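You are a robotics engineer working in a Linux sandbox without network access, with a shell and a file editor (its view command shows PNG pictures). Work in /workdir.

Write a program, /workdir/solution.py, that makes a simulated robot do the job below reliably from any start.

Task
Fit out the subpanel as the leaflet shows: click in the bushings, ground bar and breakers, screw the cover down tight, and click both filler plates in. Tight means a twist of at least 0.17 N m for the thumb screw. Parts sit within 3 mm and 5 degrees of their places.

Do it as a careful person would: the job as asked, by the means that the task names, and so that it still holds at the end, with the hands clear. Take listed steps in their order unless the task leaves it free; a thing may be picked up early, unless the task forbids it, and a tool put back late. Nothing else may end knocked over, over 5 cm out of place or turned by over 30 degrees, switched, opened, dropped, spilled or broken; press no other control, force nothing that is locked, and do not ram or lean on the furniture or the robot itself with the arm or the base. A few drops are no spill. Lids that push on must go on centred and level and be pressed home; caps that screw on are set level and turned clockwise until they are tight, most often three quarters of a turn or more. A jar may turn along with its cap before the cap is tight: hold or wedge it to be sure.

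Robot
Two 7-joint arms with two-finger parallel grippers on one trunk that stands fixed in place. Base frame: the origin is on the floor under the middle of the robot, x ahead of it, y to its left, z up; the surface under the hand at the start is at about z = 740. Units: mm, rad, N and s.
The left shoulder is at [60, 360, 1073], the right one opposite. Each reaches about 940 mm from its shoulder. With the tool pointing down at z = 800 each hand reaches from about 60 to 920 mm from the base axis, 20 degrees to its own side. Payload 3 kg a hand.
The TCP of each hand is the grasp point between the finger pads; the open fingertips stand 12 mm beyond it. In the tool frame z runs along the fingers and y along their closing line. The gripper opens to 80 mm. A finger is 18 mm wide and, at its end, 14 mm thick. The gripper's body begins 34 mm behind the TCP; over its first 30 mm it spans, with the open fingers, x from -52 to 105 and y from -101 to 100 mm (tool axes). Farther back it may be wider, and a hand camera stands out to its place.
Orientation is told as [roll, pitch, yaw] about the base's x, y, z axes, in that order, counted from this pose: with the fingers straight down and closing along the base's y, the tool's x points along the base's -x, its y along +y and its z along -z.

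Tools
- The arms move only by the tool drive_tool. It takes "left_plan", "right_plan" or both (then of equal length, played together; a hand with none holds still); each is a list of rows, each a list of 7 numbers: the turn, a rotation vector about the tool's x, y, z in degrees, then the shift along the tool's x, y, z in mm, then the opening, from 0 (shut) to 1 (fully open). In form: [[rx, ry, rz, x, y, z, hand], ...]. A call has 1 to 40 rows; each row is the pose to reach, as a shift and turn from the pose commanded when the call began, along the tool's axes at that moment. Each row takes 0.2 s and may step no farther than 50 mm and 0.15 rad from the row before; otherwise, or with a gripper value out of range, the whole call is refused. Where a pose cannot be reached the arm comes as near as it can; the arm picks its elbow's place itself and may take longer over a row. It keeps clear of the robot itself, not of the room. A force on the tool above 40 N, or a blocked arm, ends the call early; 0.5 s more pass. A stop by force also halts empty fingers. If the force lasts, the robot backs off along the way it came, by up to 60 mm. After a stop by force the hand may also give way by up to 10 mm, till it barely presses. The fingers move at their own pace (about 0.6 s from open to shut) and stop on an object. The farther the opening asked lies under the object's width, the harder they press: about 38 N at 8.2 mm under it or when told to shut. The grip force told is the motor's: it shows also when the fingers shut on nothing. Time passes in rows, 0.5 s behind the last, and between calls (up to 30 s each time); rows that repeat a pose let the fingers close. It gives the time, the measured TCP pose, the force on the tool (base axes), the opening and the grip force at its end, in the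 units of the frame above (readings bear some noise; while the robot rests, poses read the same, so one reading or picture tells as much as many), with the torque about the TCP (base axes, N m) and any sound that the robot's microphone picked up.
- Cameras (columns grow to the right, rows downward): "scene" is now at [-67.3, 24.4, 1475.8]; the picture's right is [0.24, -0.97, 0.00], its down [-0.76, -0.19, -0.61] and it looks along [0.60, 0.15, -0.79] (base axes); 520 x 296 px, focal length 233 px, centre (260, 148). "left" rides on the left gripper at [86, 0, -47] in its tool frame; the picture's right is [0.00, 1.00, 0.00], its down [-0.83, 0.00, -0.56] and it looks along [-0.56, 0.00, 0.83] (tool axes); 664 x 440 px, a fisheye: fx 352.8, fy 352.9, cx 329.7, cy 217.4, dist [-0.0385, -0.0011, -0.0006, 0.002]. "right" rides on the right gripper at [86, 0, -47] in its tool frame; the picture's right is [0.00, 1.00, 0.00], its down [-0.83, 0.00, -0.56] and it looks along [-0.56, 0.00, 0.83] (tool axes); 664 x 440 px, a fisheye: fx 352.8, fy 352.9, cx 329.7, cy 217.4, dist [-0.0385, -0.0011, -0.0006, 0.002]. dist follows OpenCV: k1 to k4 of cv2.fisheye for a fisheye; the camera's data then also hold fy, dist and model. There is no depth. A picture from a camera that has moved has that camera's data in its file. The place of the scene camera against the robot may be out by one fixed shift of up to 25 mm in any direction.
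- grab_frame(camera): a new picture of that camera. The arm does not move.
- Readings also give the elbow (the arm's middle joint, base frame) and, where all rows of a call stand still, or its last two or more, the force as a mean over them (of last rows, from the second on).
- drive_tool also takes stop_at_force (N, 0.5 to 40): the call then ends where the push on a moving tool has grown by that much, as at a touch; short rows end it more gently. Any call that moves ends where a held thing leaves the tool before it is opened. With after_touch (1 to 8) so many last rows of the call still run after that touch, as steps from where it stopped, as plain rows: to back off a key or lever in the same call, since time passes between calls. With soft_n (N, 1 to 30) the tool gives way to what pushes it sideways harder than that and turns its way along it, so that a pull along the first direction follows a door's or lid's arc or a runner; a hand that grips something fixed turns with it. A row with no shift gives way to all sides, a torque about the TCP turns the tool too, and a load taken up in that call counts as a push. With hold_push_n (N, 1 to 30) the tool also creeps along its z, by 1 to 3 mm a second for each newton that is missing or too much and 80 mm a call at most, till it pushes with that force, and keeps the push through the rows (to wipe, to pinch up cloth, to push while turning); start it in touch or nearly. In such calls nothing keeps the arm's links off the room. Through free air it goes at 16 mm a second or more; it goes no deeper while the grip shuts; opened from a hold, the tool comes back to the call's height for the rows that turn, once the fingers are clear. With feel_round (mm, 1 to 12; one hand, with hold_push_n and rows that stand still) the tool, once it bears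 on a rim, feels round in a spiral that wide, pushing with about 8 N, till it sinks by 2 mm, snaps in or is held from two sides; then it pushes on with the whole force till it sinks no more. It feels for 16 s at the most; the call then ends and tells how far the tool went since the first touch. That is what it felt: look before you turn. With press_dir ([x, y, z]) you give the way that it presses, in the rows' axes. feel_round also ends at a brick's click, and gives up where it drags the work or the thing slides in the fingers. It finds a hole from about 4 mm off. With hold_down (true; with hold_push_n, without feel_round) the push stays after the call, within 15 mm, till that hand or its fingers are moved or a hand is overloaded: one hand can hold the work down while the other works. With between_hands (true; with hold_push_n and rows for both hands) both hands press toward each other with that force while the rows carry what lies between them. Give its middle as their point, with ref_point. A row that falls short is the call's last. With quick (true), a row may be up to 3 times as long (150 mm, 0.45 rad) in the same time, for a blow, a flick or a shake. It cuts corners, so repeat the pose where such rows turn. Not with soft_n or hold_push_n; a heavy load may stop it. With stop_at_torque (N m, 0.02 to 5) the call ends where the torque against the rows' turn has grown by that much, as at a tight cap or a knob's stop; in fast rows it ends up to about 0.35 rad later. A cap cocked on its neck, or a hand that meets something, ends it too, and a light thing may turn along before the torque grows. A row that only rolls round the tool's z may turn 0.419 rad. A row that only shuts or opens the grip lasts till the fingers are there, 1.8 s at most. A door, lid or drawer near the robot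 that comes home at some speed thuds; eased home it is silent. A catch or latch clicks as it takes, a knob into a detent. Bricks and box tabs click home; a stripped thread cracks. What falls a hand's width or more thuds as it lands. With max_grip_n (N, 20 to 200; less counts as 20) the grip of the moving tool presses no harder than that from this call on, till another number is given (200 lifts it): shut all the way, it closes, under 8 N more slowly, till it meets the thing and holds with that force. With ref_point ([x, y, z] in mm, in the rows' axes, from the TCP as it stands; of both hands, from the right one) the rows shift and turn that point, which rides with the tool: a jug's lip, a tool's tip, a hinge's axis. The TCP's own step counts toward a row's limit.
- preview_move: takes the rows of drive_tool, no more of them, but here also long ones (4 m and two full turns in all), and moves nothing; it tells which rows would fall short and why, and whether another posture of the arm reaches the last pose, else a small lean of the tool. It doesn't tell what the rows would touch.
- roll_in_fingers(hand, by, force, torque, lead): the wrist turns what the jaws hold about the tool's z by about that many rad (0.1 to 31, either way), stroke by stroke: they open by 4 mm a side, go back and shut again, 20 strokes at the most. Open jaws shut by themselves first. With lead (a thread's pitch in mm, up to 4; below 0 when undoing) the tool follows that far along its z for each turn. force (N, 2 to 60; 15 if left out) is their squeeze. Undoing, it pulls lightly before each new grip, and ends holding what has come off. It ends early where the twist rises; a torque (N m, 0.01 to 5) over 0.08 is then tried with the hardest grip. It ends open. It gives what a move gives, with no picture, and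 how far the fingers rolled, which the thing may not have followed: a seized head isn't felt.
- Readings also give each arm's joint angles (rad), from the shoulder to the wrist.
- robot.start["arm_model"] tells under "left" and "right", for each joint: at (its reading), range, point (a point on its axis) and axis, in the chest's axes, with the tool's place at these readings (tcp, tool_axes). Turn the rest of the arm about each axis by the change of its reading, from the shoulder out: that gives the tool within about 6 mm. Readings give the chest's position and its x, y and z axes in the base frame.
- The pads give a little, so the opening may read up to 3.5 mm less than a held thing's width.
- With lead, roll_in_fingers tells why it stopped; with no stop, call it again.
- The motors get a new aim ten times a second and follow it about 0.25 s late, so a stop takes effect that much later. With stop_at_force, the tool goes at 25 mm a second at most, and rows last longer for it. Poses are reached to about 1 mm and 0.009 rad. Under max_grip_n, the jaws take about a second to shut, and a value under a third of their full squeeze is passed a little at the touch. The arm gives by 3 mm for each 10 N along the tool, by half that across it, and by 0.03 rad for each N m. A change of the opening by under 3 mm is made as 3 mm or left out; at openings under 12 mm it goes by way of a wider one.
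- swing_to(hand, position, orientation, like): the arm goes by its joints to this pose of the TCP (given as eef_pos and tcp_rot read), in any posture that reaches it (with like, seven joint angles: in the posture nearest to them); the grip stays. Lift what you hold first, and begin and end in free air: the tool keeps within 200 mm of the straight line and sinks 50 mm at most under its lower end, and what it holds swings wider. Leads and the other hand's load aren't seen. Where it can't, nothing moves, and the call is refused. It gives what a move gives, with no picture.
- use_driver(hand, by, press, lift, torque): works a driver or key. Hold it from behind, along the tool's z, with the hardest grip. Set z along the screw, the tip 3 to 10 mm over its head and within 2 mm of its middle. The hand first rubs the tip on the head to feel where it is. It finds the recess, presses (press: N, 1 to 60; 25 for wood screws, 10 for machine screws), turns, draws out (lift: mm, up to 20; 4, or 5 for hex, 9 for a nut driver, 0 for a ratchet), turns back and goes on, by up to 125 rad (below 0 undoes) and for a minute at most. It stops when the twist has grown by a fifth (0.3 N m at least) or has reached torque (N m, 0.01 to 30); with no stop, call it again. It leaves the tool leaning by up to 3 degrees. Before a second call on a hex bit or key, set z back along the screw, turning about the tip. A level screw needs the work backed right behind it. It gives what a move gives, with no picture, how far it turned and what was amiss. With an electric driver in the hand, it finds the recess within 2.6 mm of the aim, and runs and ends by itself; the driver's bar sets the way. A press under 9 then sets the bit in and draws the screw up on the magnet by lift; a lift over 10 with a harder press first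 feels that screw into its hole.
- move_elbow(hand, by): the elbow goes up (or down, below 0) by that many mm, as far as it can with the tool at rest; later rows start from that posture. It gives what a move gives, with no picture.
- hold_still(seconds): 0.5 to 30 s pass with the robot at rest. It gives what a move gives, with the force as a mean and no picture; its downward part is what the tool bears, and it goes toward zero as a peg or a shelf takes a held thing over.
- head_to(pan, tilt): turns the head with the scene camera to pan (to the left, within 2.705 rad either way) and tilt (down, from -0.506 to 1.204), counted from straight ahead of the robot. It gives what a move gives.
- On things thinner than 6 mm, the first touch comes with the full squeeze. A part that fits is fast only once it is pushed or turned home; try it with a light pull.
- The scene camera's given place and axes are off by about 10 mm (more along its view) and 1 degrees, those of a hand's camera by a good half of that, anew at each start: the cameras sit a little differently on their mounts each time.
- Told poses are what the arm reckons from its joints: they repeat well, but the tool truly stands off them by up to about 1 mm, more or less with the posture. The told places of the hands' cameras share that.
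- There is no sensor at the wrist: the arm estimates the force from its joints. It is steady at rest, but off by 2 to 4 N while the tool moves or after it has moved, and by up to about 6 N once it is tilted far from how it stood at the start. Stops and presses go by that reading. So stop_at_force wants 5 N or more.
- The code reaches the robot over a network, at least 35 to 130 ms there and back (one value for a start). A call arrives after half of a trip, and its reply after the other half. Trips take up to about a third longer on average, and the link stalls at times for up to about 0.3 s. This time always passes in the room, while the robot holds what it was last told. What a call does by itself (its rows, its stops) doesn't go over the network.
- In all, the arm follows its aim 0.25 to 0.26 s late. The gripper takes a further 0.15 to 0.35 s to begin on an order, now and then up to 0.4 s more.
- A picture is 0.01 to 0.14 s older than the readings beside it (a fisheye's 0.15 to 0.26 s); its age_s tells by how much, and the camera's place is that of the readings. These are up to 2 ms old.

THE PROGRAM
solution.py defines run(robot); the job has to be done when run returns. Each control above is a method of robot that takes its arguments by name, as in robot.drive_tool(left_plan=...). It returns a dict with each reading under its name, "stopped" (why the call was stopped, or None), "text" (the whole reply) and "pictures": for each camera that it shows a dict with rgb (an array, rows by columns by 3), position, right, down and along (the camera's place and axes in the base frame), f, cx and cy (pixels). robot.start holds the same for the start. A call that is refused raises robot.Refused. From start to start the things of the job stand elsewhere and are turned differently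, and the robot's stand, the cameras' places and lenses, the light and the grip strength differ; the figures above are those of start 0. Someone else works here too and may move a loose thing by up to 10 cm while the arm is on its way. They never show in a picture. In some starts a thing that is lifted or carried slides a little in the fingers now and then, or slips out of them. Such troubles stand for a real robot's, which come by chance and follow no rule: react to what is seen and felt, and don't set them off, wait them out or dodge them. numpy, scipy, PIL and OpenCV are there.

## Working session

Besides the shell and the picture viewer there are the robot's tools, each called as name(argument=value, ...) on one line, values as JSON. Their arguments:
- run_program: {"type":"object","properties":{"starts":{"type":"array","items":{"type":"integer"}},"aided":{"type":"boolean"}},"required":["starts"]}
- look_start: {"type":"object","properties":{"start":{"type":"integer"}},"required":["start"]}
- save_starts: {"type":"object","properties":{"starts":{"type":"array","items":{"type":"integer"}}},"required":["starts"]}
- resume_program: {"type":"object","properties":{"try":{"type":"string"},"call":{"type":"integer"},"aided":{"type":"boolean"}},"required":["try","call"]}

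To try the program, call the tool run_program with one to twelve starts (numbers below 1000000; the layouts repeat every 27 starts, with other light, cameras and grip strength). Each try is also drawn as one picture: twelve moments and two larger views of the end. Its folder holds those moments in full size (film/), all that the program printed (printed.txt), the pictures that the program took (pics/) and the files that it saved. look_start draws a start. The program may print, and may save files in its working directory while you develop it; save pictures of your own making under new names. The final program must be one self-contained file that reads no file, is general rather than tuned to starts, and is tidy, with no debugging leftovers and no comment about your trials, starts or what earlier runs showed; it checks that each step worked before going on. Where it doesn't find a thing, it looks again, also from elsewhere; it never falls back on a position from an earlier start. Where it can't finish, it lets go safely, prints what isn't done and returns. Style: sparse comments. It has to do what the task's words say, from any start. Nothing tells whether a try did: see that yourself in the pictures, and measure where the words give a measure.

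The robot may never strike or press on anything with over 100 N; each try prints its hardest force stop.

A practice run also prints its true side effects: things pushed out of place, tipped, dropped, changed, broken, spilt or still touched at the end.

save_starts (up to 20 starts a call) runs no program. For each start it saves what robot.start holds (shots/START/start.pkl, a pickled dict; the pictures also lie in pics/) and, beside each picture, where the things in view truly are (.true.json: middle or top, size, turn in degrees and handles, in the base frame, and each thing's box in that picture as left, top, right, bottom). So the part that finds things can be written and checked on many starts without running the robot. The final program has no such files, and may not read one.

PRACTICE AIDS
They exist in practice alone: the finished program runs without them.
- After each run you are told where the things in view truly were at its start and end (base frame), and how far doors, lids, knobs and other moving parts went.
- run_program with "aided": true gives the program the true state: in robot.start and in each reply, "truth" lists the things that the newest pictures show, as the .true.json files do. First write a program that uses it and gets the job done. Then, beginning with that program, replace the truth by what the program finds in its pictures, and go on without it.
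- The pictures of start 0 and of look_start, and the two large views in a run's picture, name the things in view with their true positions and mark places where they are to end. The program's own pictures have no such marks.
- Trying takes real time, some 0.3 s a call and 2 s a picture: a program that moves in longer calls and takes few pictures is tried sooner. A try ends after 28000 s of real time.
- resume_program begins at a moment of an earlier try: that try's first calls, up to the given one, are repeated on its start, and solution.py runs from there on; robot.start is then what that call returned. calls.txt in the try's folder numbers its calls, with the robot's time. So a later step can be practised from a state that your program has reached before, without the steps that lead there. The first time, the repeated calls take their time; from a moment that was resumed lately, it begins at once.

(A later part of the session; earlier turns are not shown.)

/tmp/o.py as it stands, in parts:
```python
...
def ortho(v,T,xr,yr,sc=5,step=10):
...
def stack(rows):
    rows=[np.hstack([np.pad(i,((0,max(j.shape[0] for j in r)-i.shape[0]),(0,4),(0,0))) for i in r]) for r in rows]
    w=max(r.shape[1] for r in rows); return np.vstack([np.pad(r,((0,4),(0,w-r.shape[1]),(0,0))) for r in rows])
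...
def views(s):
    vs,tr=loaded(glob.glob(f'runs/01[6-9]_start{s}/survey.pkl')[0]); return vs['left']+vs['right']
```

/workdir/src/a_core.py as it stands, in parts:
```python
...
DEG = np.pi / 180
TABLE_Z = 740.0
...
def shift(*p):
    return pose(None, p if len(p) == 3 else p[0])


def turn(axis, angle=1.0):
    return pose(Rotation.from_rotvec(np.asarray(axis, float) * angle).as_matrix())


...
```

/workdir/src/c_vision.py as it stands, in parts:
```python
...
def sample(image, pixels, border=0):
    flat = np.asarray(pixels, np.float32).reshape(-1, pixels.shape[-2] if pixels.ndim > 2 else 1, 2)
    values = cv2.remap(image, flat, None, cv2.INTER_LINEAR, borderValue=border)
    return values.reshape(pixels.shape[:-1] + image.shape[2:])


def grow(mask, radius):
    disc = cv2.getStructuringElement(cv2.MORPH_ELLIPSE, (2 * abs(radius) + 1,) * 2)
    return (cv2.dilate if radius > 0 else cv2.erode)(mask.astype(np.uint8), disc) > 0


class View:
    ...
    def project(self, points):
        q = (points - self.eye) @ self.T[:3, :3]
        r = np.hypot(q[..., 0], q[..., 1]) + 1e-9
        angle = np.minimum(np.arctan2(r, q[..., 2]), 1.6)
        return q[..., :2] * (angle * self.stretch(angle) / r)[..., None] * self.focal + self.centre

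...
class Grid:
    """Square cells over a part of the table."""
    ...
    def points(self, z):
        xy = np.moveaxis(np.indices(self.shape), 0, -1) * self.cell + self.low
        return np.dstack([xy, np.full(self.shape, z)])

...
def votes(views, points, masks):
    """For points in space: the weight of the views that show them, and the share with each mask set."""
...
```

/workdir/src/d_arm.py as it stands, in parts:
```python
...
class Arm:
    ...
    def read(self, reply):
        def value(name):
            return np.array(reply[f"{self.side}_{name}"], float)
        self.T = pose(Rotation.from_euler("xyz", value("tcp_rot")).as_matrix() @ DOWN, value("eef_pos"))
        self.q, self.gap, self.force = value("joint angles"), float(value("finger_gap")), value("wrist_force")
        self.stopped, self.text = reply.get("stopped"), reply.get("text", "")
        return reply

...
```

View /tmp/a.png

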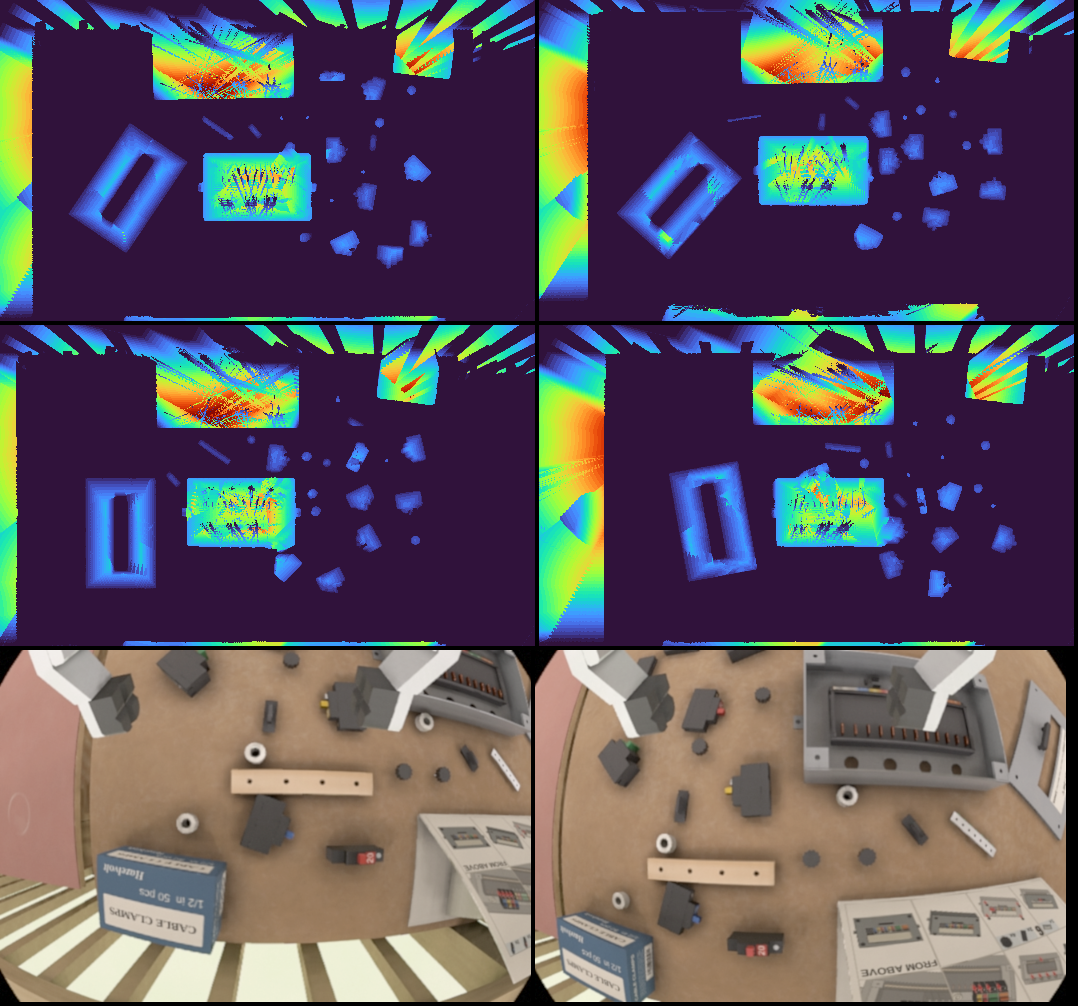

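```bash
cd /workdir && export OMP_NUM_THREADS=1 OPENBLAS_NUM_THREADS=1; cat > /tmp/m.py <<'E'
exec(open('/tmp/o.py').read())
def cons(A,P):
    ims=[];
    for v in A:
        px=v.project(P); ok=sample(v.valid.view(np.uint8),px)>0
        if ok.mean()>0.9:
            g=np.log(sample(v.image,px).sum(2)+10); g=g-cv2.GaussianBlur(g,(0,0),6); ims.append(g/ (g.std()+1e-6))
    return np.mean([(a*b).mean() for a,b in itertools.combinations(ims,2)]) if len(ims)>1 else -1, len(ims)
for s in (33,46):
    A=views(s); G=Grid((700,-700),(1100,700),2); n,bare=votes(A,G.points(TABLE_Z),lambda v:[v.looks['table']])
    hid=grow(grow(bare<0.3,-20),20); lab,k=ndimage.label(hid)
    for i in range(1,k+1):
        pts=G.points(0)[lab==i][:,:2]; print(s,pts.min(0),pts.max(0))
    yc={33:185,46:230}[s]; x0={33:852,46:900}[s]
    u,w=np.meshgrid(np.arange(-100,100,1.5),np.arange(20,150,1.5))
    best=max((cons([v for v in A if v.eye[0]>560],np.dstack([x0+dx+w*np.sin(l*DEG),yc+u,740+w*np.cos(l*DEG)])),dx,l) for dx in range(-10,20,3) for l in range(10,60,3)); print('leaflet',best)
    _,dx,l=best
    v=min(A,key=lambda v:np.hypot(*(v.eye[:2]-(820,300))))
    T=shift(x0+dx,yc,740)@turn(Y,(l-90)*DEG)@turn(Z,-90*DEG)
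    if s==33: im=[ortho(v,T,(-240,240),(-30,380),1.2,40) for v in sorted(A,key=lambda v:np.hypot(*(v.eye[:2]-(700,yc))))[:2]]
A=views(33); u,w=np.meshgrid(np.arange(-25,25,1.),np.arange(-60,60,1.))
print('carton',sorted((round(cons(A,np.dstack([965+u,-430+w,740+h+0*u]))[0],2),h) for h in range(30,140,5))[-3:])
u,w=np.meshgrid(np.arange(-20,20,1.),np.arange(-70,70,1.))
print('block',sorted((round(cons(A,np.dstack([820+u,-210+w,740+h+0*u]))[0],2),h) for h in range(8,34,1))[-3:])
v=min(A,key=lambda v:np.hypot(*(v.eye[:2]-(850,-280))))
cv2.imwrite('/tmp/a.png',stack([im,[ortho(v,shift(820,-210,758)@turn(Z,-90*DEG),(-120,120),(-40,40),4)]]))
E
python /tmp/m.py
```

```text
33 [700. 376.] [766. 512.]
33 [854. -26.] [1100.  420.]
33 [ 922. -508.] [1092. -330.]
leaflet ((np.float32(0.73446876), 4), 5, 28)
46 [700. 356.] [740. 438.]
46 [ 902. -176.] [1100.  246.]
46 [ 968. -576.] [1100. -384.]
leaflet ((np.float32(0.51231265), 4), -4, 31)
carton [(np.float32(0.29), 70), (np.float32(0.31), 90), (np.float32(0.39), 85)]
block [(np.float32(0.72), 18), (np.float32(0.74), 19), (np.float32(0.74), 20)]
```

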